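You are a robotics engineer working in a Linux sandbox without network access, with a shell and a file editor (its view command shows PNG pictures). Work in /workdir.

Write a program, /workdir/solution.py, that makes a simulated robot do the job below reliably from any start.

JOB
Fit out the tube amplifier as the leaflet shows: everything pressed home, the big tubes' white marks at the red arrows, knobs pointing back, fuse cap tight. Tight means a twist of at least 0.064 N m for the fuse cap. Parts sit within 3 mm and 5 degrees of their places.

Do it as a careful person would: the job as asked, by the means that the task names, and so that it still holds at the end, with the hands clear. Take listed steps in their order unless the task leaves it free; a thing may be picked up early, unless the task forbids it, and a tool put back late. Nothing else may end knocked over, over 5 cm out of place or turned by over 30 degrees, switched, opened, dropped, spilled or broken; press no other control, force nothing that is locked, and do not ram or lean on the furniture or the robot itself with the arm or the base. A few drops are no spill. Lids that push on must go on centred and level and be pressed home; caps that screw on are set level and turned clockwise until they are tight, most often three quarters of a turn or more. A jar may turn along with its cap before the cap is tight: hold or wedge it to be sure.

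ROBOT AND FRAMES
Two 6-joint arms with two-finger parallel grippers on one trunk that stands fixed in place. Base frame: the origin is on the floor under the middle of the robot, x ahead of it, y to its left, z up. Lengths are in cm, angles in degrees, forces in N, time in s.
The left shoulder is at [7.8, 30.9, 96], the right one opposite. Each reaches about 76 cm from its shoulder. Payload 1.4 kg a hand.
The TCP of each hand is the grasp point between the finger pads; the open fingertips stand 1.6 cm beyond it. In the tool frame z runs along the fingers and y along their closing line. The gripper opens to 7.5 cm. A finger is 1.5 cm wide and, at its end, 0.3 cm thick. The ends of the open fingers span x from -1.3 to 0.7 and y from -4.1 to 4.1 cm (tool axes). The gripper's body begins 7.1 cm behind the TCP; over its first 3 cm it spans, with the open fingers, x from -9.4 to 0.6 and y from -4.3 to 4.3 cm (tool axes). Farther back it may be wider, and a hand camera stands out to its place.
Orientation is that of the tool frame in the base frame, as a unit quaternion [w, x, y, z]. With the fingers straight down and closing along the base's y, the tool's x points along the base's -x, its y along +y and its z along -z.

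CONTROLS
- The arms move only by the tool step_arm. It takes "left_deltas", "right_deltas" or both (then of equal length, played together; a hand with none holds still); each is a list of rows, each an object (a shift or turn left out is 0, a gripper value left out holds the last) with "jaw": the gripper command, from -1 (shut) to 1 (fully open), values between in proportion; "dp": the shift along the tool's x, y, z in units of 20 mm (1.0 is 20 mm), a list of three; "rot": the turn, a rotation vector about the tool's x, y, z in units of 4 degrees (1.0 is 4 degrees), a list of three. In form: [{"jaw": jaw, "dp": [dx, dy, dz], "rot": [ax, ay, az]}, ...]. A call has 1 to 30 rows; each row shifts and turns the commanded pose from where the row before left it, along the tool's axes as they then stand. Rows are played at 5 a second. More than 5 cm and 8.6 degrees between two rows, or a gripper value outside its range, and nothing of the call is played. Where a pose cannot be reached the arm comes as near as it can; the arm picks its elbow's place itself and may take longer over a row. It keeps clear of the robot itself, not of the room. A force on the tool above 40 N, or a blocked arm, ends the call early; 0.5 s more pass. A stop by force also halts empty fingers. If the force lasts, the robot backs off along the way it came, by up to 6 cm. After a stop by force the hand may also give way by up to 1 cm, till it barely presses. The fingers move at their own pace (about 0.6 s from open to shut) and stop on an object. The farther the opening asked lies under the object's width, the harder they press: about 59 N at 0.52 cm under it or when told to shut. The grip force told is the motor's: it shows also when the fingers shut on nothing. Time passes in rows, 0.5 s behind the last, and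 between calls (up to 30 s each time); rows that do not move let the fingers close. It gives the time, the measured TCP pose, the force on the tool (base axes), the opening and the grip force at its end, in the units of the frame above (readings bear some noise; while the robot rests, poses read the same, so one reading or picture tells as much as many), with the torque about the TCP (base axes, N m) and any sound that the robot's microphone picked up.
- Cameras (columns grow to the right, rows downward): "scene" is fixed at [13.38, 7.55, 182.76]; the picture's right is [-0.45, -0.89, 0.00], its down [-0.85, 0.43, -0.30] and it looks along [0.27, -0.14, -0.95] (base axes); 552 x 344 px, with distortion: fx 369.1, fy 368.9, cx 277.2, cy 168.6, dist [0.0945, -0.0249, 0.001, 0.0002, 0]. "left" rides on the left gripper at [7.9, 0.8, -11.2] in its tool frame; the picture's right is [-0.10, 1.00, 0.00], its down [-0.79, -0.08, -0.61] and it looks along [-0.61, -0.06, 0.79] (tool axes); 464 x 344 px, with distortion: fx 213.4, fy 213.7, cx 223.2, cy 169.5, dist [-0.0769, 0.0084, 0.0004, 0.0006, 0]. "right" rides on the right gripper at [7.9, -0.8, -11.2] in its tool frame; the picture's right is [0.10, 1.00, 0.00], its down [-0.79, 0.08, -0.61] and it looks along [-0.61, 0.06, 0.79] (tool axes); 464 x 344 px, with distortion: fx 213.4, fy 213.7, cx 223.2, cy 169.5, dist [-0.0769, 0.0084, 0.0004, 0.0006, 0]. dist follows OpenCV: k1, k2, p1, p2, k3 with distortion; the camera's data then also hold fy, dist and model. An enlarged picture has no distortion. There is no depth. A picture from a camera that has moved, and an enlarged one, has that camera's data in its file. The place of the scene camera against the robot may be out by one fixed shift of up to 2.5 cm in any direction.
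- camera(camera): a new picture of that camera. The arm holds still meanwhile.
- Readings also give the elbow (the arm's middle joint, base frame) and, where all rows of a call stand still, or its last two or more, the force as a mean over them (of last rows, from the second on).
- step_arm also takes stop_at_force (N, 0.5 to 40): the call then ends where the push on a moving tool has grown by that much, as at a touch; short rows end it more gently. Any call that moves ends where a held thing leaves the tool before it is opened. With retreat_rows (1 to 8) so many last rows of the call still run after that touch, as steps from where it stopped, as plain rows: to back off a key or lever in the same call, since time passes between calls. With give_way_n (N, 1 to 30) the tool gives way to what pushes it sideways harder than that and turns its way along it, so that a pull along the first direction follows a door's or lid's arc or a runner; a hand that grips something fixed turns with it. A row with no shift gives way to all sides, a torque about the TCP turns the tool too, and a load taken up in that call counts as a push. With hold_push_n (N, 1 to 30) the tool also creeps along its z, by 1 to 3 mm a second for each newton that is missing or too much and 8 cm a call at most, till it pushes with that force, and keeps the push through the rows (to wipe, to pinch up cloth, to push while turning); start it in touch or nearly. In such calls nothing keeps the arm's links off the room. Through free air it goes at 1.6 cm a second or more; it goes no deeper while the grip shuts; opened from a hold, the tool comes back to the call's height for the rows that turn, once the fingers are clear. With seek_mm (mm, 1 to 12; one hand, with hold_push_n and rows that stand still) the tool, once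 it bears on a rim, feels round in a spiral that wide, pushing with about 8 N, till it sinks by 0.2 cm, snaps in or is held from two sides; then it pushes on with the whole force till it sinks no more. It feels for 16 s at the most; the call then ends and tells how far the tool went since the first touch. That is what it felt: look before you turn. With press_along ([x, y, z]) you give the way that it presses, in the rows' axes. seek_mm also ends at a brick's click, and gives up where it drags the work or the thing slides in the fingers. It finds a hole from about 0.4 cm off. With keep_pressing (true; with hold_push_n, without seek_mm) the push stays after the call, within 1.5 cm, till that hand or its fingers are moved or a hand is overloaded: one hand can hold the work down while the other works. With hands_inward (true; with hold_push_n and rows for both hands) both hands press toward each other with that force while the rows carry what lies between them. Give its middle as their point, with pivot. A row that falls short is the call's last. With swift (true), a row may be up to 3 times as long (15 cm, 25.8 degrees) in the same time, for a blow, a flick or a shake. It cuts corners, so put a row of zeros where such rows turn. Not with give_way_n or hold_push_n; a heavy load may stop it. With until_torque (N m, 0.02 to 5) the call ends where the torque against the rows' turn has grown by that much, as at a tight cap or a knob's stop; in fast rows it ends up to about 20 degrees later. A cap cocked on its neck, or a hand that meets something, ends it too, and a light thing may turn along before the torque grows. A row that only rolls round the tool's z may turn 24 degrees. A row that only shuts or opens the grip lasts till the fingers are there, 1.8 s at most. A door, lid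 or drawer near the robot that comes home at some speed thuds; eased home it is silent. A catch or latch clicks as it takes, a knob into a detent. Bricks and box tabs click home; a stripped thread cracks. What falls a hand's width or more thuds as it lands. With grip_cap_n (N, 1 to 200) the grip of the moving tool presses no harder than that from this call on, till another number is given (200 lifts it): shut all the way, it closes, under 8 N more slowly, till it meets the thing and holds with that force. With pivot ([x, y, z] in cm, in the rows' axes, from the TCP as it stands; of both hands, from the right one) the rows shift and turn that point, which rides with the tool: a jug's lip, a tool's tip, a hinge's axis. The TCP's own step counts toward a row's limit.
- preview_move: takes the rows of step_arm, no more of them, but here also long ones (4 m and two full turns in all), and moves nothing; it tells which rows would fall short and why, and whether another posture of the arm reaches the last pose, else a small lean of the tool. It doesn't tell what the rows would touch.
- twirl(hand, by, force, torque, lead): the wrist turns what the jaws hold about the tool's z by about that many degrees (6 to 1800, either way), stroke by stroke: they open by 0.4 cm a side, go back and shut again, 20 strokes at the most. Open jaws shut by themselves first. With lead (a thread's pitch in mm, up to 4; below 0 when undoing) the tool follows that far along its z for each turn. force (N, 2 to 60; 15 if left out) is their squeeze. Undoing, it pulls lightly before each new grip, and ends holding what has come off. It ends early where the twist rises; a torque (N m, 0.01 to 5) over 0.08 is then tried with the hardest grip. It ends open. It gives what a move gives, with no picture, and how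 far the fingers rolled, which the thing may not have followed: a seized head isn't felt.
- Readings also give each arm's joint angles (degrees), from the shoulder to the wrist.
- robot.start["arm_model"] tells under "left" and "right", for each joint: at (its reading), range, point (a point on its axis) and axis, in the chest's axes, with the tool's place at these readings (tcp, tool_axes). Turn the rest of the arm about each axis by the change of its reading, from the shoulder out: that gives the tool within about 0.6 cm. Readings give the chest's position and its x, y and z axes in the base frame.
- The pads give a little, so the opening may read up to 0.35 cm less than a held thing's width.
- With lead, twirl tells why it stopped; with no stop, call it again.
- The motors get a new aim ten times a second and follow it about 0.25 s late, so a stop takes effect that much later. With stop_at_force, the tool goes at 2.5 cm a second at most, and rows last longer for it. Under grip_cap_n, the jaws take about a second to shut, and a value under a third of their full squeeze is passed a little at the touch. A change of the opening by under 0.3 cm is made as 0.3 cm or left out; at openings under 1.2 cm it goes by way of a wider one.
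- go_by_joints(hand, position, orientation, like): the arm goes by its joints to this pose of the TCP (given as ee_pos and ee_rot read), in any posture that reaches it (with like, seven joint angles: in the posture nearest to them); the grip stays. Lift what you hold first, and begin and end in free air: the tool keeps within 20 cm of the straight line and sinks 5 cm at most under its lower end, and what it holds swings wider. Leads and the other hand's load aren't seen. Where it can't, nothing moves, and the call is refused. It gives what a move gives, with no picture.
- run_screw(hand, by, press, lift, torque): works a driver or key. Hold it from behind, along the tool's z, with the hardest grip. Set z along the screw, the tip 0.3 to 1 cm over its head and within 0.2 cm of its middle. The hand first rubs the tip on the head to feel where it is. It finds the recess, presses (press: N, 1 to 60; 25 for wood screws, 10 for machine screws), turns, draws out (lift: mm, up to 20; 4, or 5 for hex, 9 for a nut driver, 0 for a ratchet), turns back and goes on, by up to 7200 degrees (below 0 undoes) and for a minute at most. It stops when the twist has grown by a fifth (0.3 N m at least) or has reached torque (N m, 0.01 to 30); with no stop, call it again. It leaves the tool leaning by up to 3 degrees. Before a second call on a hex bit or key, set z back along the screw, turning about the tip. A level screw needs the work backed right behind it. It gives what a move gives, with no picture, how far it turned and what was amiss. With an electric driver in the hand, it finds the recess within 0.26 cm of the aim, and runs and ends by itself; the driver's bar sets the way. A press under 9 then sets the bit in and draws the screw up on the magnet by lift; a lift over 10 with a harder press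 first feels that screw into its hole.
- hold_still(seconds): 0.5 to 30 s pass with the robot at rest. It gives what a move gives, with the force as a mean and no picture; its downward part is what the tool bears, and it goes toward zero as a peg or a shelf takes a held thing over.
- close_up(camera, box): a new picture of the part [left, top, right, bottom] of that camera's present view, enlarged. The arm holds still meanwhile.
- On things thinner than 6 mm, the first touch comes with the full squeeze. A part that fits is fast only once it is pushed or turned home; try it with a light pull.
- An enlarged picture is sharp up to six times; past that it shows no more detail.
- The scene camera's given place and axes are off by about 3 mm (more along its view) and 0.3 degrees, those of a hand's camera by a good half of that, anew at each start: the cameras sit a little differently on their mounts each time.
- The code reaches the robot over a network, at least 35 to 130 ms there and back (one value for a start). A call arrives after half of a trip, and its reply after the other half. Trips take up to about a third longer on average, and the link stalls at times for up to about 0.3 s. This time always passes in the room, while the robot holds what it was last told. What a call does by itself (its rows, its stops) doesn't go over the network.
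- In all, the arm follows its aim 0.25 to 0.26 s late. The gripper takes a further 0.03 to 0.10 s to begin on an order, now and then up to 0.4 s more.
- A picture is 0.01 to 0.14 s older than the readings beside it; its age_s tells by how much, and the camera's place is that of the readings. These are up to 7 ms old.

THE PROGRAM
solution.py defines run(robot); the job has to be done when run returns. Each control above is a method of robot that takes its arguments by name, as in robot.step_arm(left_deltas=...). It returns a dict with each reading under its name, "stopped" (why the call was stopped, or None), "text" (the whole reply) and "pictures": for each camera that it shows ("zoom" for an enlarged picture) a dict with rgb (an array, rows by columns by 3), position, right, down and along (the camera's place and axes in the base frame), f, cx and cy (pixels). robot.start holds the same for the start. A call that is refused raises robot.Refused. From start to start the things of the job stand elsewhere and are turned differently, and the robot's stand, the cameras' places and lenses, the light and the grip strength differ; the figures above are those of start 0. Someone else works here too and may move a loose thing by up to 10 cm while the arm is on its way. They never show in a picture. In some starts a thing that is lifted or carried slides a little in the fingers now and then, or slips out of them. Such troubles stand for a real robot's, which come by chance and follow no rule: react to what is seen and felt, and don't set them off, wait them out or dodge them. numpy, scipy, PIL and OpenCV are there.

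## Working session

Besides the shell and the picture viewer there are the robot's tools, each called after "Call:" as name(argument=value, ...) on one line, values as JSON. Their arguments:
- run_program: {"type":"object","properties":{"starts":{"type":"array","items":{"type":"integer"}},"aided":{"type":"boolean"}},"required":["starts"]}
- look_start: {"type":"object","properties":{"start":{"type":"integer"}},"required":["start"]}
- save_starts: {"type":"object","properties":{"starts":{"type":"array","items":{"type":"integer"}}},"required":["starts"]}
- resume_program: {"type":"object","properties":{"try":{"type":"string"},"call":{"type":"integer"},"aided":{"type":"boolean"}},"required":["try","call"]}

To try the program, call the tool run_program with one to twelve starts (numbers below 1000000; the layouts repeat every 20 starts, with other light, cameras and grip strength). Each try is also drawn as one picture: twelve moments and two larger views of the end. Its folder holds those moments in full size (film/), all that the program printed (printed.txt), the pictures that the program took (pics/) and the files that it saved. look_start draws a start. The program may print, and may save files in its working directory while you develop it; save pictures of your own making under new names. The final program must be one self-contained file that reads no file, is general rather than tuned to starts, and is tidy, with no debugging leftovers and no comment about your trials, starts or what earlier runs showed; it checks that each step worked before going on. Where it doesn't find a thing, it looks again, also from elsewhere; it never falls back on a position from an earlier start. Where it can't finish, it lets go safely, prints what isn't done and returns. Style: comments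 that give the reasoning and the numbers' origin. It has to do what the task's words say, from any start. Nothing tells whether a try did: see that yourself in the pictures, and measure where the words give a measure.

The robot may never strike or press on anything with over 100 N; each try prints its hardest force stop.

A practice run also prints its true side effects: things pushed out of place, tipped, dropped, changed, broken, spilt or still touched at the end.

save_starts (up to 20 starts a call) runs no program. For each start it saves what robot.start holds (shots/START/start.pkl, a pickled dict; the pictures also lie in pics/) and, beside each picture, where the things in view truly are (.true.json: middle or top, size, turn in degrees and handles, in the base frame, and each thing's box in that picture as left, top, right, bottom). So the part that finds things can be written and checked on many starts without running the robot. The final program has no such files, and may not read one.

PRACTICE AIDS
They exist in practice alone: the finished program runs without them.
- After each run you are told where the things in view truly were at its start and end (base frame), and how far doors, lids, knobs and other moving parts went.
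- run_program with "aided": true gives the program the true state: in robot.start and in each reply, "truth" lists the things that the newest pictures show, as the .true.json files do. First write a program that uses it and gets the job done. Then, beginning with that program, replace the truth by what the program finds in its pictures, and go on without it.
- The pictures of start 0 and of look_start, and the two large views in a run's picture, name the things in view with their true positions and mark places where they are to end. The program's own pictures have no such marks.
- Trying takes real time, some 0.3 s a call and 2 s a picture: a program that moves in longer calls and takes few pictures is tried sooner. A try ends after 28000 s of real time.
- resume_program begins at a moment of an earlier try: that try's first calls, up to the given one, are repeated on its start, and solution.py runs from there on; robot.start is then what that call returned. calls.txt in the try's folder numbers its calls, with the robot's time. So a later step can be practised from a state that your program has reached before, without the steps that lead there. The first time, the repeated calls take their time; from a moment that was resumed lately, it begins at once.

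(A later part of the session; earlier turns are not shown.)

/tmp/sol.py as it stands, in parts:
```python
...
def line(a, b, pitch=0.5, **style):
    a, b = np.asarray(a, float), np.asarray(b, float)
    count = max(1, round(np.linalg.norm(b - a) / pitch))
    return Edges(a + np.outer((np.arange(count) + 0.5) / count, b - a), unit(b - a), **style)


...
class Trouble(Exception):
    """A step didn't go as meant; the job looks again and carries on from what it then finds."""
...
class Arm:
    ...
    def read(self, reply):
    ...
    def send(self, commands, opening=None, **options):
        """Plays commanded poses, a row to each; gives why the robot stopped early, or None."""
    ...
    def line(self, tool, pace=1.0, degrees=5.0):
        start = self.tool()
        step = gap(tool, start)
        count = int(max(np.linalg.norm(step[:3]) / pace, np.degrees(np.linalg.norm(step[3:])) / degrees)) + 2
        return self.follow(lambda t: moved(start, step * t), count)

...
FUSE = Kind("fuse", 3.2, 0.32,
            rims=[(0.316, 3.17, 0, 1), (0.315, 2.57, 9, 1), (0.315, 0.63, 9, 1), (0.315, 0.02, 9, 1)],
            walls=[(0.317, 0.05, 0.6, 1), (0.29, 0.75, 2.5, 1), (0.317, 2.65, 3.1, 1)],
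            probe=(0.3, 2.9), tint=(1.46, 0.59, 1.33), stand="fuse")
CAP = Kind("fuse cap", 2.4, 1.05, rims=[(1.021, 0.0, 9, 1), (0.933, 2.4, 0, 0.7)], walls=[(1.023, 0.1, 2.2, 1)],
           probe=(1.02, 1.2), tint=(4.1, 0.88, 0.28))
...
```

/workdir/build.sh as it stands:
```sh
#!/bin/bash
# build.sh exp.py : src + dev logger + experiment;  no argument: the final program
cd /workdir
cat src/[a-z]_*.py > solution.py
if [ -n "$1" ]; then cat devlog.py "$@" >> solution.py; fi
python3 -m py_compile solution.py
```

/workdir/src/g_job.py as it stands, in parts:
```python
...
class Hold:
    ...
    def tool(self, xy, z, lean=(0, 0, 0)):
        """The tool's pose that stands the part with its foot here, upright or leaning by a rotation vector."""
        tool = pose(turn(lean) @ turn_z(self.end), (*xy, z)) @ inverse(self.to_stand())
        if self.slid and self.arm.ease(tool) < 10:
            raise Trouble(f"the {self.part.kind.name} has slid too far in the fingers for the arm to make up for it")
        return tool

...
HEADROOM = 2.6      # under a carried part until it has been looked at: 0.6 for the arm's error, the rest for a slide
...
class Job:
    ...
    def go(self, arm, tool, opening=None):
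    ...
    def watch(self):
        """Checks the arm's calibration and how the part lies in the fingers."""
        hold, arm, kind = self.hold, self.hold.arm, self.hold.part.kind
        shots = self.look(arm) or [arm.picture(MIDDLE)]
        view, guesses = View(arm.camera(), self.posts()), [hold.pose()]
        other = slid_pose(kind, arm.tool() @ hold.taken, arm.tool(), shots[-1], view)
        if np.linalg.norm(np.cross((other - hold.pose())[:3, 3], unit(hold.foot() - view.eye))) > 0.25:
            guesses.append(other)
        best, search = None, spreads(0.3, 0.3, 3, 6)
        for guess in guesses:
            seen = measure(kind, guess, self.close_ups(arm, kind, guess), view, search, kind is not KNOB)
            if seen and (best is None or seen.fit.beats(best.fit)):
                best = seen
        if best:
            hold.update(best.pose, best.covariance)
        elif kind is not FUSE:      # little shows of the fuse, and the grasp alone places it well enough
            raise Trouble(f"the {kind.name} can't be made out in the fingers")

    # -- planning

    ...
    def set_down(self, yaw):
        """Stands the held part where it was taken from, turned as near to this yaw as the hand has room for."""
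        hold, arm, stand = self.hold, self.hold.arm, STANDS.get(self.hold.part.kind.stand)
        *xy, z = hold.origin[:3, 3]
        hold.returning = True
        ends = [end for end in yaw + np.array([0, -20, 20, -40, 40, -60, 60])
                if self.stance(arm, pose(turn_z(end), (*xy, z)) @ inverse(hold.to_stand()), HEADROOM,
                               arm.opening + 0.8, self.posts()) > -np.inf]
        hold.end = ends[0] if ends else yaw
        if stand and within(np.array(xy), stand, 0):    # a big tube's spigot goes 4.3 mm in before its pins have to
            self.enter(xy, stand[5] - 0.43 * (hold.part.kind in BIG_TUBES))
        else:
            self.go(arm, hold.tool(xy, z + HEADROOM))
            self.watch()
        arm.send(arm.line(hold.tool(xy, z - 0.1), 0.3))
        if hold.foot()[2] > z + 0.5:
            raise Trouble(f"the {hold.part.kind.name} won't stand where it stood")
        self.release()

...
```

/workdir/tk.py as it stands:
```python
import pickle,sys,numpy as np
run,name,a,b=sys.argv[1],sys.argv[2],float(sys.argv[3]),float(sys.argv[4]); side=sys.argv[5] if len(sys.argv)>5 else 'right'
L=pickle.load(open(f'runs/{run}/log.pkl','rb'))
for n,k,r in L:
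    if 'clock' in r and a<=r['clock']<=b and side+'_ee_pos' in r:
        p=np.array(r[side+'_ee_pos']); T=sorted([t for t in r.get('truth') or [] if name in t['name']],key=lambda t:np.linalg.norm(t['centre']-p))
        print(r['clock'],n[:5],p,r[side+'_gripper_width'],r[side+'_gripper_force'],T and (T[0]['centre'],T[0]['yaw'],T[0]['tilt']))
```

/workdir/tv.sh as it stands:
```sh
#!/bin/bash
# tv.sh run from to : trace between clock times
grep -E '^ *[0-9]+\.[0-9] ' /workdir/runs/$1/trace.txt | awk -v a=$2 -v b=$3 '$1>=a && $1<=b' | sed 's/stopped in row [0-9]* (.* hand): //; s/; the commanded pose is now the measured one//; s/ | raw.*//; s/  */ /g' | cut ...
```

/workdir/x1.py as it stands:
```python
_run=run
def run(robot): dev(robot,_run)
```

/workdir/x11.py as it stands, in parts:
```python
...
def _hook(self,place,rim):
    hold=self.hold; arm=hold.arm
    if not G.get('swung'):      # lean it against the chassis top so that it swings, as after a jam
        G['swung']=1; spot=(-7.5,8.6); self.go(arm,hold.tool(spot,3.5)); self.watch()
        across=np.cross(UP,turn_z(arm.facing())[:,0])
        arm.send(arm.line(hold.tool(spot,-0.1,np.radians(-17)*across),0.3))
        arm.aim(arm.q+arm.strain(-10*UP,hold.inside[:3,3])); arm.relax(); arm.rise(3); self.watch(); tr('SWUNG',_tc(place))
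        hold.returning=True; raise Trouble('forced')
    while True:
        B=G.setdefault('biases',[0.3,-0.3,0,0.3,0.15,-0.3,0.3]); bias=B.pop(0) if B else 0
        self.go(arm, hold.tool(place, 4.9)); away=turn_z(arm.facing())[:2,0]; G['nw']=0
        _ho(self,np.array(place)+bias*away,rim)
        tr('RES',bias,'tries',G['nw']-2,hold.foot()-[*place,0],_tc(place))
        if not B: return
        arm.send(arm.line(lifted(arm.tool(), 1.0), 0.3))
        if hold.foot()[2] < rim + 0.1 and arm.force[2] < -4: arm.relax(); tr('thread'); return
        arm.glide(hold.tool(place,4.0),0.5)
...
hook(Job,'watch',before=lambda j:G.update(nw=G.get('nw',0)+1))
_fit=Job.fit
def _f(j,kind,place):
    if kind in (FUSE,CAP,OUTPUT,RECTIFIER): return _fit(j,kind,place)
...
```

```bash
cd /workdir && python3 tk.py 039_start24 "fuse cap" 600 672 left; cat dv.py | head -60
```

```text
600.7 step_ [51.63 13.38 86.22] 1.96 53.5 ([51.8, 13.1, 84.7], -93.0, 0)
602.1 step_ [51.48 13.28 87.03] 1.96 54.0 ([51.7, 13.1, 85.5], -93.0, 1)
604.5 step_ [51.3  13.27 86.94] 1.96 53.7 ([51.5, 13.1, 85.5], -93.0, 0)
607.5 step_ [51.57 12.67 85.05] 1.96 53.8 ([51.6, 12.7, 83.7], -94.0, 12)
610.7 step_ [51.41 13.15 84.69] 1.96 54.3 ([51.2, 13.2, 83.4], -83.0, 13)
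612.3 step_ [51.57 12.91 84.83] 1.96 54.6 ([51.2, 13.2, 83.4], -83.0, 13)
614.8 step_ [51.3  13.41 85.01] 1.96 54.2 ([51.1, 13.4, 83.4], -84.0, 25)
616.8 step_ [51.22 13.39 84.89] 1.96 53.8 ([51.1, 13.4, 83.4], -85.0, 25)
618.4 step_ [51.25 13.33 84.97] 1.96 54.0 ([51.1, 13.4, 83.4], -85.0, 25)
620.5 step_ [51.24 13.32 84.98] 1.96 54.3 ([51.1, 13.4, 83.4], -85.0, 25)
622.1 step_ [51.18 13.32 86.81] 1.96 53.9 ([51.0, 13.4, 85.2], -85.0, 25)
624.4 step_ [51.1  13.32 90.16] 1.96 53.4 ([51.0, 13.4, 88.5], -85.0, 25)
626.1 step_ [51.17 13.31 88.07] 1.96 53.6 ([51.0, 13.4, 86.5], -84.0, 25)
628.8 step_ [51.37 13.12 87.99] 1.96 53.8 ([51.3, 13.3, 86.4], -84.0, 25)
631.0 step_ [51.35 13.21 88.04] 1.96 54.1 ([51.2, 13.3, 86.5], -84.0, 24)
632.6 step_ [51.39 13.21 89.99] 1.96 53.6 ([51.2, 13.3, 88.4], -84.0, 24)
634.9 step_ [51.47 13.21 93.24] 1.96 53.6 ([51.3, 13.3, 91.6], -84.0, 24)
636.4 step_ [51.46 13.22 88.28] 1.96 53.7 ([51.3, 13.3, 86.7], -84.0, 25)
639.1 step_ [51.15 13.42 88.18] 1.96 54.0 ([51.0, 13.5, 86.6], -84.0, 24)
641.3 step_ [51.12 13.38 88.09] 1.96 54.1 ([51.0, 13.5, 86.5], -84.0, 24)
642.9 step_ [51.07 13.32 89.84] 1.96 53.8 ([50.9, 13.5, 88.2], -84.0, 24)
645.2 step_ [51.09 13.41 93.14] 1.96 54.5 ([50.9, 13.5, 91.5], -84.0, 24)
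646.7 step_ [51.18 13.29 88.08] 1.96 53.6 ([51.1, 13.4, 86.5], -84.0, 24)
649.7 step_ [51.29 13.22 88.15] 1.96 54.1 ([51.2, 13.4, 86.6], -84.0, 25)
651.9 step_ [51.3  13.2  88.17] 1.96 53.7 ([51.2, 13.4, 86.6], -84.0, 25)
653.5 step_ [51.32 13.21 90.  ] 1.96 54.0 ([51.2, 13.4, 88.4], -84.0, 25)
658.5 step_ [59.98 23.6  81.12] 1.96 53.6 ([59.8, 23.5, 79.5], -84.0, 23)
660.7 step_ [59.97 23.56 81.  ] 1.96 54.2 ([59.8, 23.5, 79.4], -84.0, 23)
662.3 step_ [59.87 23.61 82.44] 1.96 54.1 ([59.7, 23.5, 80.7], -84.0, 23)
663.6 step_ [60.12 23.85 81.21] 1.96 54.2 ([60.0, 23.7, 79.6], -84.0, 24)
665.8 step_ [60.12 23.8  81.21] 1.96 53.9 ([60.0, 23.7, 79.6], -84.0, 24)
667.4 step_ [60.06 23.84 82.9 ] 1.96 54.1 ([59.9, 23.7, 81.2], -84.0, 23)
668.8 step_ [60.05 23.92 81.14] 1.96 53.9 ([59.9, 23.7, 79.5], -84.0, 23)
671.0 step_ [60.05 23.88 81.18] 1.96 54.0 ([59.9, 23.8, 79.5], -84.0, 23)
import numpy as np,pickle,glob,sys
exec(''.join(open(f).read() for f in sorted(glob.glob('/workdir/src/[a-z]_*.py'))))
from ld import *; from plot import *
np.set_printoptions(linewidth=200,suppress=True,precision=2)
KIT0=np.array([58,0,80.46])
exec(open('/workdir/exlib.py').read().split('def others')[0].split('def steer(a,T,point=(0,0,0),**k):')[-1].split('\n',2)[2])
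def looks(run):
    """notes with the shots taken before them"""
    out=[];cur=[]
    for n,k,o in load(run)[1:]:
        if n in('camera','close_up'):
            p=list(o['pictures'].values())[0]; cur.append(Shot(dict(p,rgb=rgb(p))))
        if n=='note':
            if k.get('tag')=='key': out[-1]['key']=k['key']
            elif k.get('tag')=='tiles': out[-1]['tiles']=cur
            else: out.append(dict(k,shots=cur))
            cur=[]
    return out
def unwrap(shot,cam,foot,length,R,px=110,axis=UP):
    side=unit(np.cross(foot-cam[:3,3],axis)); r=np.arange(-R,R,1/px); z=np.arange(length+.3,-.4,-1/px)
    P=foot+r[None,:,None]*side+z[:,None,None]*axis
    im=np.uint8(np.clip(255*(shot.sample(shot.pixels(apply(inverse(cam),P)))/255)**.7,0,255))
    for t in np.arange(0,length+.3,.5):
        y=int((length+.3-t)*px); cv2.line(im,(0,y),(14 if t%1 else 26,y),(0,255,0)); 
        if t%1==0: cv2.putText(im,'%d'%t,(28,y+4),0,.45,(0,255,0))
    for t in np.arange(-2,2.1,.5): x=int((t+R)*px); cv2.line(im,(x,len(im)-(10 if t%1 else 20)),(x,len(im)),(0,255,0))
    return im
def standing():
    """(key, shot, camera, foot) for every close-up of a standing part in runs 017"""
    out=[]
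    for st in (2,3,4,7,8):
        for v in looks('017_start%d'%st):
            keys=[v['key']] if v['tag']=='near' else ['o1','o2','r','f','c'] if v['side']=='left' else ['d0','d1','d2','s0','s1','s2','k0','k1','k2','k3']
            for k,s in zip(keys,v['shots'][2:]):
                if not(st==7 and k=='k3'): out.append(dict(key=k,shot=s,cam=v['camera'],foot=np.array([*PARTS[k][1],PARTS[k][2]]),st=st,tag=v['tag'],v=v))
    return out
KINDS=dict(o=OUTPUT,r=RECTIFIER,d=DRIVER,s=SHIELD,f=FUSE,c=CAP,k=KNOB)
class _R: pass
_A={}
def arm_for(run,side):
    if (run,side) not in _A:
        r=_R(); r.start=load(run)[0][2]
        for p in r.start['pictures'].values(): p['rgb']=rgb(p)
        _A[run,side]=Arm(r,side)
    return _A[run,side]
def covered_for(run,v):
    a=arm_for(run,v['side'])
    def f(seen): a.opening=v['opening']; return a.covered(seen)
    return f
def draw(shot,edges,flip=True):
    im=np.uint8(np.clip(255*(shot.rgb/255)**.75,0,255)).copy(); at,normal,width=project_edges(shot,edges); ok=shot.holds(at)
    if ok.any():
        off,st=edge_candidates(edge_response(shot,at[ok],normal[ok],edges.look[ok],width[ok],4))
        for p,o in zip(at[ok],np.abs(off).min(1)): cv2.circle(im,(int(p[0]*8),int(p[1]*8)),10,(0,255,0) if o<1 else (255,255,0) if o<3 else (255,0,255),-1,cv2.LINE_AA,3)
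    return im[::-1,::-1] if flip else im
YAW=dict(o1=-140,o2=-70,r=-55,k0=-65,k1=-130,k2=-25,k3=-105)
def posts_but(key): return [(*p[1],p[4],p[2],p[2]+p[3]) for k,p in PARTS.items() if k!=key]
def bundle(kind,D,rounds=3):
    """D: dicts with shot, cam, T (prior pose), cov, posts, cv. Refines kind's radii and heights in place."""
    for it in range(rounds):
```

```bash
cd /workdir && grep -h "can't be made out in the fingers" runs/0[23]*/trace.txt | sed 's/^ *[0-9.]* *//' | sort | uniq -c; grep -l "can't be made out in the fingers" runs/0[23]*/trace.txt
python3 - <<'E'
p='src/g_job.py'; s=open(p).read()
a='''        elif kind is not FUSE:      # little shows of the fuse, and the grasp alone places it well enough
            raise Trouble(f"the {kind.name} can't be made out in the fingers")
'''
b='''        elif kind is not FUSE:      # little shows of the fuse, and the grasp alone places it well enough
            hold.returning |= kind is CAP       # it has swung in the fingertips by more than is searched
            raise Trouble(f"the {kind.name} can't be made out in the fingers")
'''
assert a in s; s=s.replace(a,b)
a='''            self.go(arm, hold.tool(xy, z + HEADROOM))
            self.watch()
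        arm.send(arm.line(hold.tool(xy, z - 0.1), 0.3))
'''
b='''            self.go(arm, hold.tool(xy, z + HEADROOM))
            with suppress(Trouble):     # on the open mat it needn't be placed to the millimetre
                self.watch()
        arm.send(arm.line(hold.tool(xy, z - 0.1), 0.3))
'''
assert a in s; s=s.replace(a,b)
open(p,'w').write(s)
E
sed -e 's/np.radians(-17)/np.radians(-27)/' -e 's/\[0.3,-0.3,0,0.3,0.15,-0.3,0.3\]/[0.3,0]/' -e "s/arm.rise(3); self.watch(); tr('SWUNG',_tc(place))/arm.rise(3); tr('SWUNG',_tc(place)); self.watch()/" x11.py > x12.py; diff x11.py x12.py; ./build.sh x1.py && OMP_NUM_THREADS=1 timeout 550 python3 mock.py 2>&1 | tail -5; ./build.sh x12.py
```

```text
      8 TROUBLE watch the fuse cap can't be made out in the fingers
runs/034_start49/trace.txt
runs/039_start24/trace.txt
11,12c11,12
<         arm.send(arm.line(hold.tool(spot,-0.1,np.radians(-17)*across),0.3))
<         arm.aim(arm.q+arm.strain(-10*UP,hold.inside[:3,3])); arm.relax(); arm.rise(3); self.watch(); tr('SWUNG',_tc(place))
---
>         arm.send(arm.line(hold.tool(spot,-0.1,np.radians(-27)*across),0.3))
>         arm.aim(arm.q+arm.strain(-10*UP,hold.inside[:3,3])); arm.relax(); arm.rise(3); tr('SWUNG',_tc(place)); self.watch()
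15c15
<         B=G.setdefault('biases',[0.3,-0.3,0,0.3,0.15,-0.3,0.3]); bias=B.pop(0) if B else 0
---
>         B=G.setdefault('biases',[0.3,0]); bias=B.pop(0) if B else 0
All parts are home and the fuse cap is tight.
mock time 127.12319612503052
```

Call:
run_program(starts=[24,21,50], aided=true)

```text
start 24: the program ran to its end; ended at 666 s after 490 calls; force stops 0; side effects: none; picture: runs/040_start24/film.png
truly, at the start (base frame, cm): rectifier tube middle [53.0, 30.0, 79.6], turned -55.0 degrees; output tube middle [45.5, 22.5, 80.7], turned -140.0 degrees; output tube middle [45.5, 30.0, 80.7], turned -70.0 degrees; driver tube middle [59.5, -21.5, 78.6], turned -90.0 degrees; driver tube middle [59.5, -26.7, 78.6], turned -90.0 degrees; driver tube middle [59.5, -31.9, 78.6], turned -90.0 degrees; tube shield middle [52.0, -21.1, 78.4], turned -90.0 degrees; tube shield middle [52.0, -26.7, 78.4], turned -90.0 degrees; tube shield middle [52.0, -32.3, 78.4], turned -90.0 degrees; fuse cap middle [60.0, 24.0, 76.6], turned -90.0 degrees; pointer knob middle [43.7, -12.8, 76.4], turned -65.0 degrees; pointer knob middle [43.7, -18.6, 76.4], turned -130.0 degrees; pointer knob middle [43.7, -24.4, 76.4], turned -25.0 degrees; pointer knob middle [43.7, -30.2, 76.4], turned -105.0 degrees; amplifier kit board middle [55.0, 0.0, 75.7], turned -90.0 degrees; amplifier chassis middle [58.0, 0.0, 81.2], turned -90.0 degrees
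truly, at the end (base frame, cm): rectifier tube middle [58.0, 13.0, 84.5], turned -89.0 degrees; output tube middle [58.0, 6.5, 85.6], turned -90.0 degrees; output tube middle [58.0, 0.0, 85.6], turned -91.0 degrees; driver tube middle [59.5, -21.5, 78.6], turned -90.0 degrees; driver tube middle [59.5, -26.7, 78.6], turned -90.0 degrees; driver tube middle [59.5, -31.9, 78.6], turned -90.0 degrees; tube shield middle [52.0, -21.1, 78.4], turned -90.0 degrees; tube shield middle [52.0, -26.7, 78.4], turned -90.0 degrees; tube shield middle [52.0, -32.3, 78.4], turned -90.0 degrees; fuse cap middle [51.4, 13.0, 83.0], turned -87.0 degrees; pointer knob middle [43.7, -12.8, 76.4], turned -65.0 degrees; pointer knob middle [43.7, -18.6, 76.4], turned -130.0 degrees; pointer knob middle [43.7, -24.4, 76.4], turned -25.0 degrees; pointer knob middle [43.7, -30.2, 76.4], turned -105.0 degrees
All parts are home and the fuse cap is tight.

start 21: the program ran to its end; ended at 616 s after 417 calls; force stops 0; side effects: none; picture: runs/040_start21/film.png
truly, at the start (base frame, cm): cartridge fuse middle [53.5, 21.5, 77.0], turned -90.0 degrees; rectifier tube middle [53.0, 30.0, 79.6], turned -55.0 degrees; output tube middle [45.5, 22.5, 80.7], turned -140.0 degrees; output tube middle [45.5, 30.0, 80.7], turned -70.0 degrees; driver tube middle [59.5, -21.5, 78.6], turned -90.0 degrees; driver tube middle [59.5, -26.7, 78.6], turned -90.0 degrees; driver tube middle [59.5, -31.9, 78.6], turned -90.0 degrees; tube shield middle [52.0, -21.1, 78.4], turned -90.0 degrees; tube shield middle [52.0, -26.7, 78.4], turned -90.0 degrees; tube shield middle [52.0, -32.3, 78.4], turned -90.0 degrees; fuse cap middle [60.0, 24.0, 76.6], turned -90.0 degrees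; pointer knob middle [43.7, -12.8, 76.4], turned -65.0 degrees; pointer knob middle [43.7, -18.6, 76.4], turned -130.0 degrees; pointer knob middle [43.7, -24.4, 76.4], turned -25.0 degrees; pointer knob middle [43.7, -30.2, 76.4], turned -105.0 degrees
truly, at the end (base frame, cm): rectifier tube middle [58.0, 13.0, 84.5], turned -90.0 degrees; output tube middle [58.0, 6.5, 85.6], turned -91.0 degrees; output tube middle [58.0, 0.0, 85.6], turned -90.0 degrees; driver tube middle [59.5, -21.5, 78.6], turned -90.0 degrees; driver tube middle [59.5, -26.7, 78.6], turned -90.0 degrees; driver tube middle [59.5, -31.9, 78.6], turned -90.0 degrees; tube shield middle [52.0, -21.1, 78.4], turned -90.0 degrees; tube shield middle [52.0, -26.7, 78.4], turned -90.0 degrees; tube shield middle [52.0, -32.3, 78.4], turned -90.0 degrees; fuse cap middle [51.4, 13.0, 83.0], turned -92.0 degrees; pointer knob middle [43.7, -12.8, 76.4], turned -65.0 degrees; pointer knob middle [43.7, -18.6, 76.4], turned -130.0 degrees; pointer knob middle [43.7, -24.4, 76.4], turned -25.0 degrees; pointer knob middle [43.7, -30.2, 76.4], turned -105.0 degrees
All parts are home and the fuse cap is tight.

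start 50: the program ran to its end; ended at 642 s after 448 calls; force stops 0; side effects: none; picture: runs/040_start50/film.png
truly, at the start (base frame, cm): rectifier tube middle [53.0, 30.0, 79.6], turned -55.0 degrees; output tube middle [45.5, 22.5, 80.7], turned -140.0 degrees; output tube middle [45.5, 30.0, 80.7], turned -70.0 degrees; driver tube middle [59.5, -21.5, 78.6], turned -90.0 degrees; driver tube middle [59.5, -26.7, 78.6], turned -90.0 degrees; driver tube middle [59.5, -31.9, 78.6], turned -90.0 degrees; tube shield middle [52.0, -21.1, 78.4], turned -90.0 degrees; tube shield middle [52.0, -26.7, 78.4], turned -90.0 degrees; tube shield middle [52.0, -32.3, 78.4], turned -90.0 degrees; fuse cap middle [60.0, 24.0, 76.6], turned -90.0 degrees; pointer knob middle [43.7, -12.8, 76.4], turned -65.0 degrees; pointer knob middle [43.7, -18.6, 76.4], turned -130.0 degrees; pointer knob middle [43.7, -24.4, 76.4], turned -25.0 degrees; pointer knob middle [43.7, -30.2, 76.4], turned -105.0 degrees
truly, at the end (base frame, cm): rectifier tube middle [58.0, 13.0, 84.5], turned -90.0 degrees; output tube middle [58.0, 6.5, 85.6], turned -90.0 degrees; output tube middle [58.0, 0.0, 85.6], turned -89.0 degrees; driver tube middle [59.5, -21.5, 78.6], turned -90.0 degrees; driver tube middle [59.5, -26.7, 78.6], turned -90.0 degrees; driver tube middle [59.5, -31.9, 78.6], turned -90.0 degrees; tube shield middle [52.0, -21.1, 78.4], turned -90.0 degrees; tube shield middle [52.0, -26.7, 78.4], turned -90.0 degrees; tube shield middle [52.0, -32.3, 78.4], turned -90.0 degrees; fuse cap middle [51.4, 13.0, 83.0], turned -88.0 degrees; pointer knob middle [43.7, -12.8, 76.4], turned -65.0 degrees; pointer knob middle [43.7, -18.6, 76.4],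 turned -130.0 degrees; pointer knob middle [43.7, -24.4, 76.4], turned -25.0 degrees; pointer knob middle [43.7, -30.2, 76.4], turned -105.0 degrees
All parts are home and the fuse cap is tight.
```

```bash
cd /workdir; grep -E "RES |SWUNG|TROUB" runs/040_*/trace.txt | cut -c1-170
```

```text
runs/040_start21/trace.txt: 310.5 SWUNG (array([-0.7 , -3.9 ,  4.44]), 28)
runs/040_start21/trace.txt: 311.8 TROUBLE fit forced
runs/040_start21/trace.txt: 404.7 RES 0.3 tries 4 [-0.01  0.04  1.77] (array([-0.  ,  0.  ,  2.94]), 0)
runs/040_start24/trace.txt: 334.9 SWUNG (array([-1.3 , -3.8 ,  4.74]), 27)
runs/040_start24/trace.txt: 334.9 TROUBLE fit forced
runs/040_start24/trace.txt: 434.6 RES 0.3 tries 4 [ 0.04 -0.01  1.73] (array([-0.  ,  0.  ,  2.94]), 0)
runs/040_start24/trace.txt: 462.3 RES 0 tries 1 [ 0.02 -0.    1.74] (array([-0.  ,  0.  ,  2.94]), 0)
runs/040_start50/trace.txt: 294.6 SWUNG (array([-1.3 , -3.7 ,  4.74]), 27)
runs/040_start50/trace.txt: 294.6 TROUBLE fit forced
runs/040_start50/trace.txt: 395.2 RES 0.3 tries 4 [-0.   -0.02  1.74] (array([-0.  ,  0.  ,  2.94]), 0)
runs/040_start50/trace.txt: 439.7 RES 0 tries 2 [0.02 0.01 1.75] (array([-0.  ,  0.  ,  2.94]), 0)
```

```bash
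cd /workdir && sed -e 's/np.radians(-27)/np.radians(24)/' -e 's/\[0.3,0\]/[0]/' -e "s/tr('SWUNG',_tc(place)); self.watch()/tr('SWUNG',_tc(place)); G['blind']=hold; self.watch()/" x12.py > x13.py && python3 - <<'E'
s=open('/workdir/x13.py').read()
s=s.replace("_fit=Job.fit\n","""_ms=measure
def measure(kind,*a):
    if kind is CAP and G.get('blind') is not None and G['job'].hold is G['blind']: G['meas']=None; return None
    return _ms(kind,*a)
_fit=Job.fit
""")
open('/workdir/x13.py','w').write(s)
E
cat x13.py | head -16; ./build.sh x13.py
```

```text
# tubes, fuse, then the cap with an injected bias, several goes; once a forced swing; then screwed on
_ho=Job.hook_on
def _tc(place):
    L=[t for t in G['robot'].last.get('truth') or [] if t['name']=='fuse cap']
    return L and (np.array(L[0]['centre'])-KIT0-[*place,0],L[0]['tilt'])
def _hook(self,place,rim):
    hold=self.hold; arm=hold.arm
    if not G.get('swung'):      # lean it against the chassis top so that it swings, as after a jam
        G['swung']=1; spot=(-7.5,8.6); self.go(arm,hold.tool(spot,3.5)); self.watch()
        across=np.cross(UP,turn_z(arm.facing())[:,0])
        arm.send(arm.line(hold.tool(spot,-0.1,np.radians(24)*across),0.3))
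        arm.aim(arm.q+arm.strain(-10*UP,hold.inside[:3,3])); arm.relax(); arm.rise(3); tr('SWUNG',_tc(place)); G['blind']=hold; self.watch()
        hold.returning=True; raise Trouble('forced')
    while True:
        B=G.setdefault('biases',[0]); bias=B.pop(0) if B else 0
        self.go(arm, hold.tool(place, 4.9)); away=turn_z(arm.facing())[:2,0]; G['nw']=0
```

Call:
run_program(starts=[24,51], aided=true)

```text
start 24: the program ran to its end; ended at 597 s after 439 calls; force stops 0; side effects: none; picture: runs/041_start24/film.png
truly, at the start (base frame, cm): rectifier tube middle [53.0, 30.0, 79.6], turned -55.0 degrees; output tube middle [45.5, 22.5, 80.7], turned -140.0 degrees; output tube middle [45.5, 30.0, 80.7], turned -70.0 degrees; driver tube middle [59.5, -21.5, 78.6], turned -90.0 degrees; driver tube middle [59.5, -26.7, 78.6], turned -90.0 degrees; driver tube middle [59.5, -31.9, 78.6], turned -90.0 degrees; tube shield middle [52.0, -21.1, 78.4], turned -90.0 degrees; tube shield middle [52.0, -26.7, 78.4], turned -90.0 degrees; tube shield middle [52.0, -32.3, 78.4], turned -90.0 degrees; fuse cap middle [60.0, 24.0, 76.6], turned -90.0 degrees; pointer knob middle [43.7, -12.8, 76.4], turned -65.0 degrees; pointer knob middle [43.7, -18.6, 76.4], turned -130.0 degrees; pointer knob middle [43.7, -24.4, 76.4], turned -25.0 degrees; pointer knob middle [43.7, -30.2, 76.4], turned -105.0 degrees; amplifier kit board middle [55.0, 0.0, 75.7], turned -90.0 degrees; amplifier chassis middle [58.0, 0.0, 81.2], turned -90.0 degrees
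truly, at the end (base frame, cm): rectifier tube middle [58.0, 13.0, 84.5], turned -90.0 degrees; output tube middle [58.0, 6.5, 85.6], turned -90.0 degrees; output tube middle [58.0, 0.0, 85.6], turned -89.0 degrees; driver tube middle [59.5, -21.5, 78.6], turned -90.0 degrees; driver tube middle [59.5, -26.7, 78.6], turned -90.0 degrees; driver tube middle [59.5, -31.9, 78.6], turned -90.0 degrees; tube shield middle [52.0, -21.1, 78.4], turned -90.0 degrees; tube shield middle [52.0, -26.7, 78.4], turned -90.0 degrees; tube shield middle [52.0, -32.3, 78.4], turned -90.0 degrees; fuse cap middle [51.4, 13.0, 83.0], turned -88.0 degrees; pointer knob middle [43.7, -12.8, 76.4], turned -65.0 degrees; pointer knob middle [43.7, -18.6, 76.4], turned -130.0 degrees; pointer knob middle [43.7, -24.4, 76.4], turned -25.0 degrees; pointer knob middle [43.7, -30.2, 76.4], turned -105.0 degrees
All parts are home and the fuse cap is tight.

start 51: the program ran to its end; ended at 563 s after 397 calls; force stops 0; side effects: none; picture: runs/041_start51/film.png
truly, at the start (base frame, cm): rectifier tube middle [53.0, 30.0, 79.6], turned -55.0 degrees; output tube middle [45.5, 22.5, 80.7], turned -140.0 degrees; output tube middle [45.5, 30.0, 80.7], turned -70.0 degrees; driver tube middle [59.5, -21.5, 78.6], turned -90.0 degrees; driver tube middle [59.5, -26.7, 78.6], turned -90.0 degrees; driver tube middle [59.5, -31.9, 78.6], turned -90.0 degrees; tube shield middle [52.0, -21.1, 78.4], turned -90.0 degrees; tube shield middle [52.0, -26.7, 78.4], turned -90.0 degrees; tube shield middle [52.0, -32.3, 78.4], turned -90.0 degrees; fuse cap middle [60.0, 24.0, 76.6], turned -90.0 degrees; pointer knob middle [43.7, -12.8, 76.4], turned -65.0 degrees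; pointer knob middle [43.7, -18.6, 76.4], turned -130.0 degrees; pointer knob middle [43.7, -24.4, 76.4], turned -25.0 degrees; pointer knob middle [43.7, -30.2, 76.4], turned -105.0 degrees; amplifier kit board middle [55.0, 0.0, 75.7], turned -90.0 degrees; amplifier chassis middle [58.0, 0.0, 81.2], turned -90.0 degrees
truly, at the end (base frame, cm): rectifier tube middle [58.0, 13.0, 84.5], turned -91.0 degrees; output tube middle [58.0, 6.5, 85.6], turned -91.0 degrees; output tube middle [58.0, 0.0, 85.6], turned -90.0 degrees; driver tube middle [59.5, -21.5, 78.6], turned -90.0 degrees; driver tube middle [59.5, -26.7, 78.6], turned -90.0 degrees; driver tube middle [59.5, -31.9, 78.6], turned -90.0 degrees; tube shield middle [52.0, -21.1, 78.4], turned -90.0 degrees; tube shield middle [52.0, -26.7, 78.4], turned -90.0 degrees; tube shield middle [52.0, -32.3, 78.4], turned -90.0 degrees; fuse cap middle [51.4, 13.0, 83.0], turned -89.0 degrees; pointer knob middle [43.7, -12.8, 76.4], turned -65.0 degrees; pointer knob middle [43.7, -18.6, 76.4], turned -130.0 degrees; pointer knob middle [43.7, -24.4, 76.4], turned -25.0 degrees; pointer knob middle [43.7, -30.2, 76.4], turned -105.0 degrees
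All parts are home and the fuse cap is tight.
```

```bash
cd /workdir; grep -E "RES |SWUNG|TROUB" runs/041_*/trace.txt | cut -c1-170; t=$(grep SWUNG runs/041_start24/trace.txt | awk '{print $1}'); W=140 ./tv.sh 041_start24 $t $(echo "$t + 60" | bc) | head -24; ./build.sh x1.py
```

```text
runs/041_start24/trace.txt: 335.3 SWUNG (array([-1.3 , -4.8 ,  4.74]), 25)
runs/041_start24/trace.txt: 335.3 TROUBLE watch the fuse cap can't be made out in the fingers
runs/041_start24/trace.txt: 345.0 TROUBLE watch the fuse cap can't be made out in the fingers
runs/041_start24/trace.txt: 393.5 RES 0 tries 1 [ 0.03 -0.04  1.72] (array([-0.  ,  0.  ,  2.94]), 0)
runs/041_start51/trace.txt: 297.7 SWUNG (array([-0.5 , -4.7 ,  4.44]), 23)
runs/041_start51/trace.txt: 297.7 TROUBLE watch the fuse cap can't be made out in the fingers
runs/041_start51/trace.txt: 308.1 TROUBLE watch the fuse cap can't be made out in the fingers
runs/041_start51/trace.txt: 378.7 RES 0 tries 2 [ 0.06 -0.06  1.73] (array([-0.  ,  0.  ,  2.94]), 0)bash: bc: command not found
```

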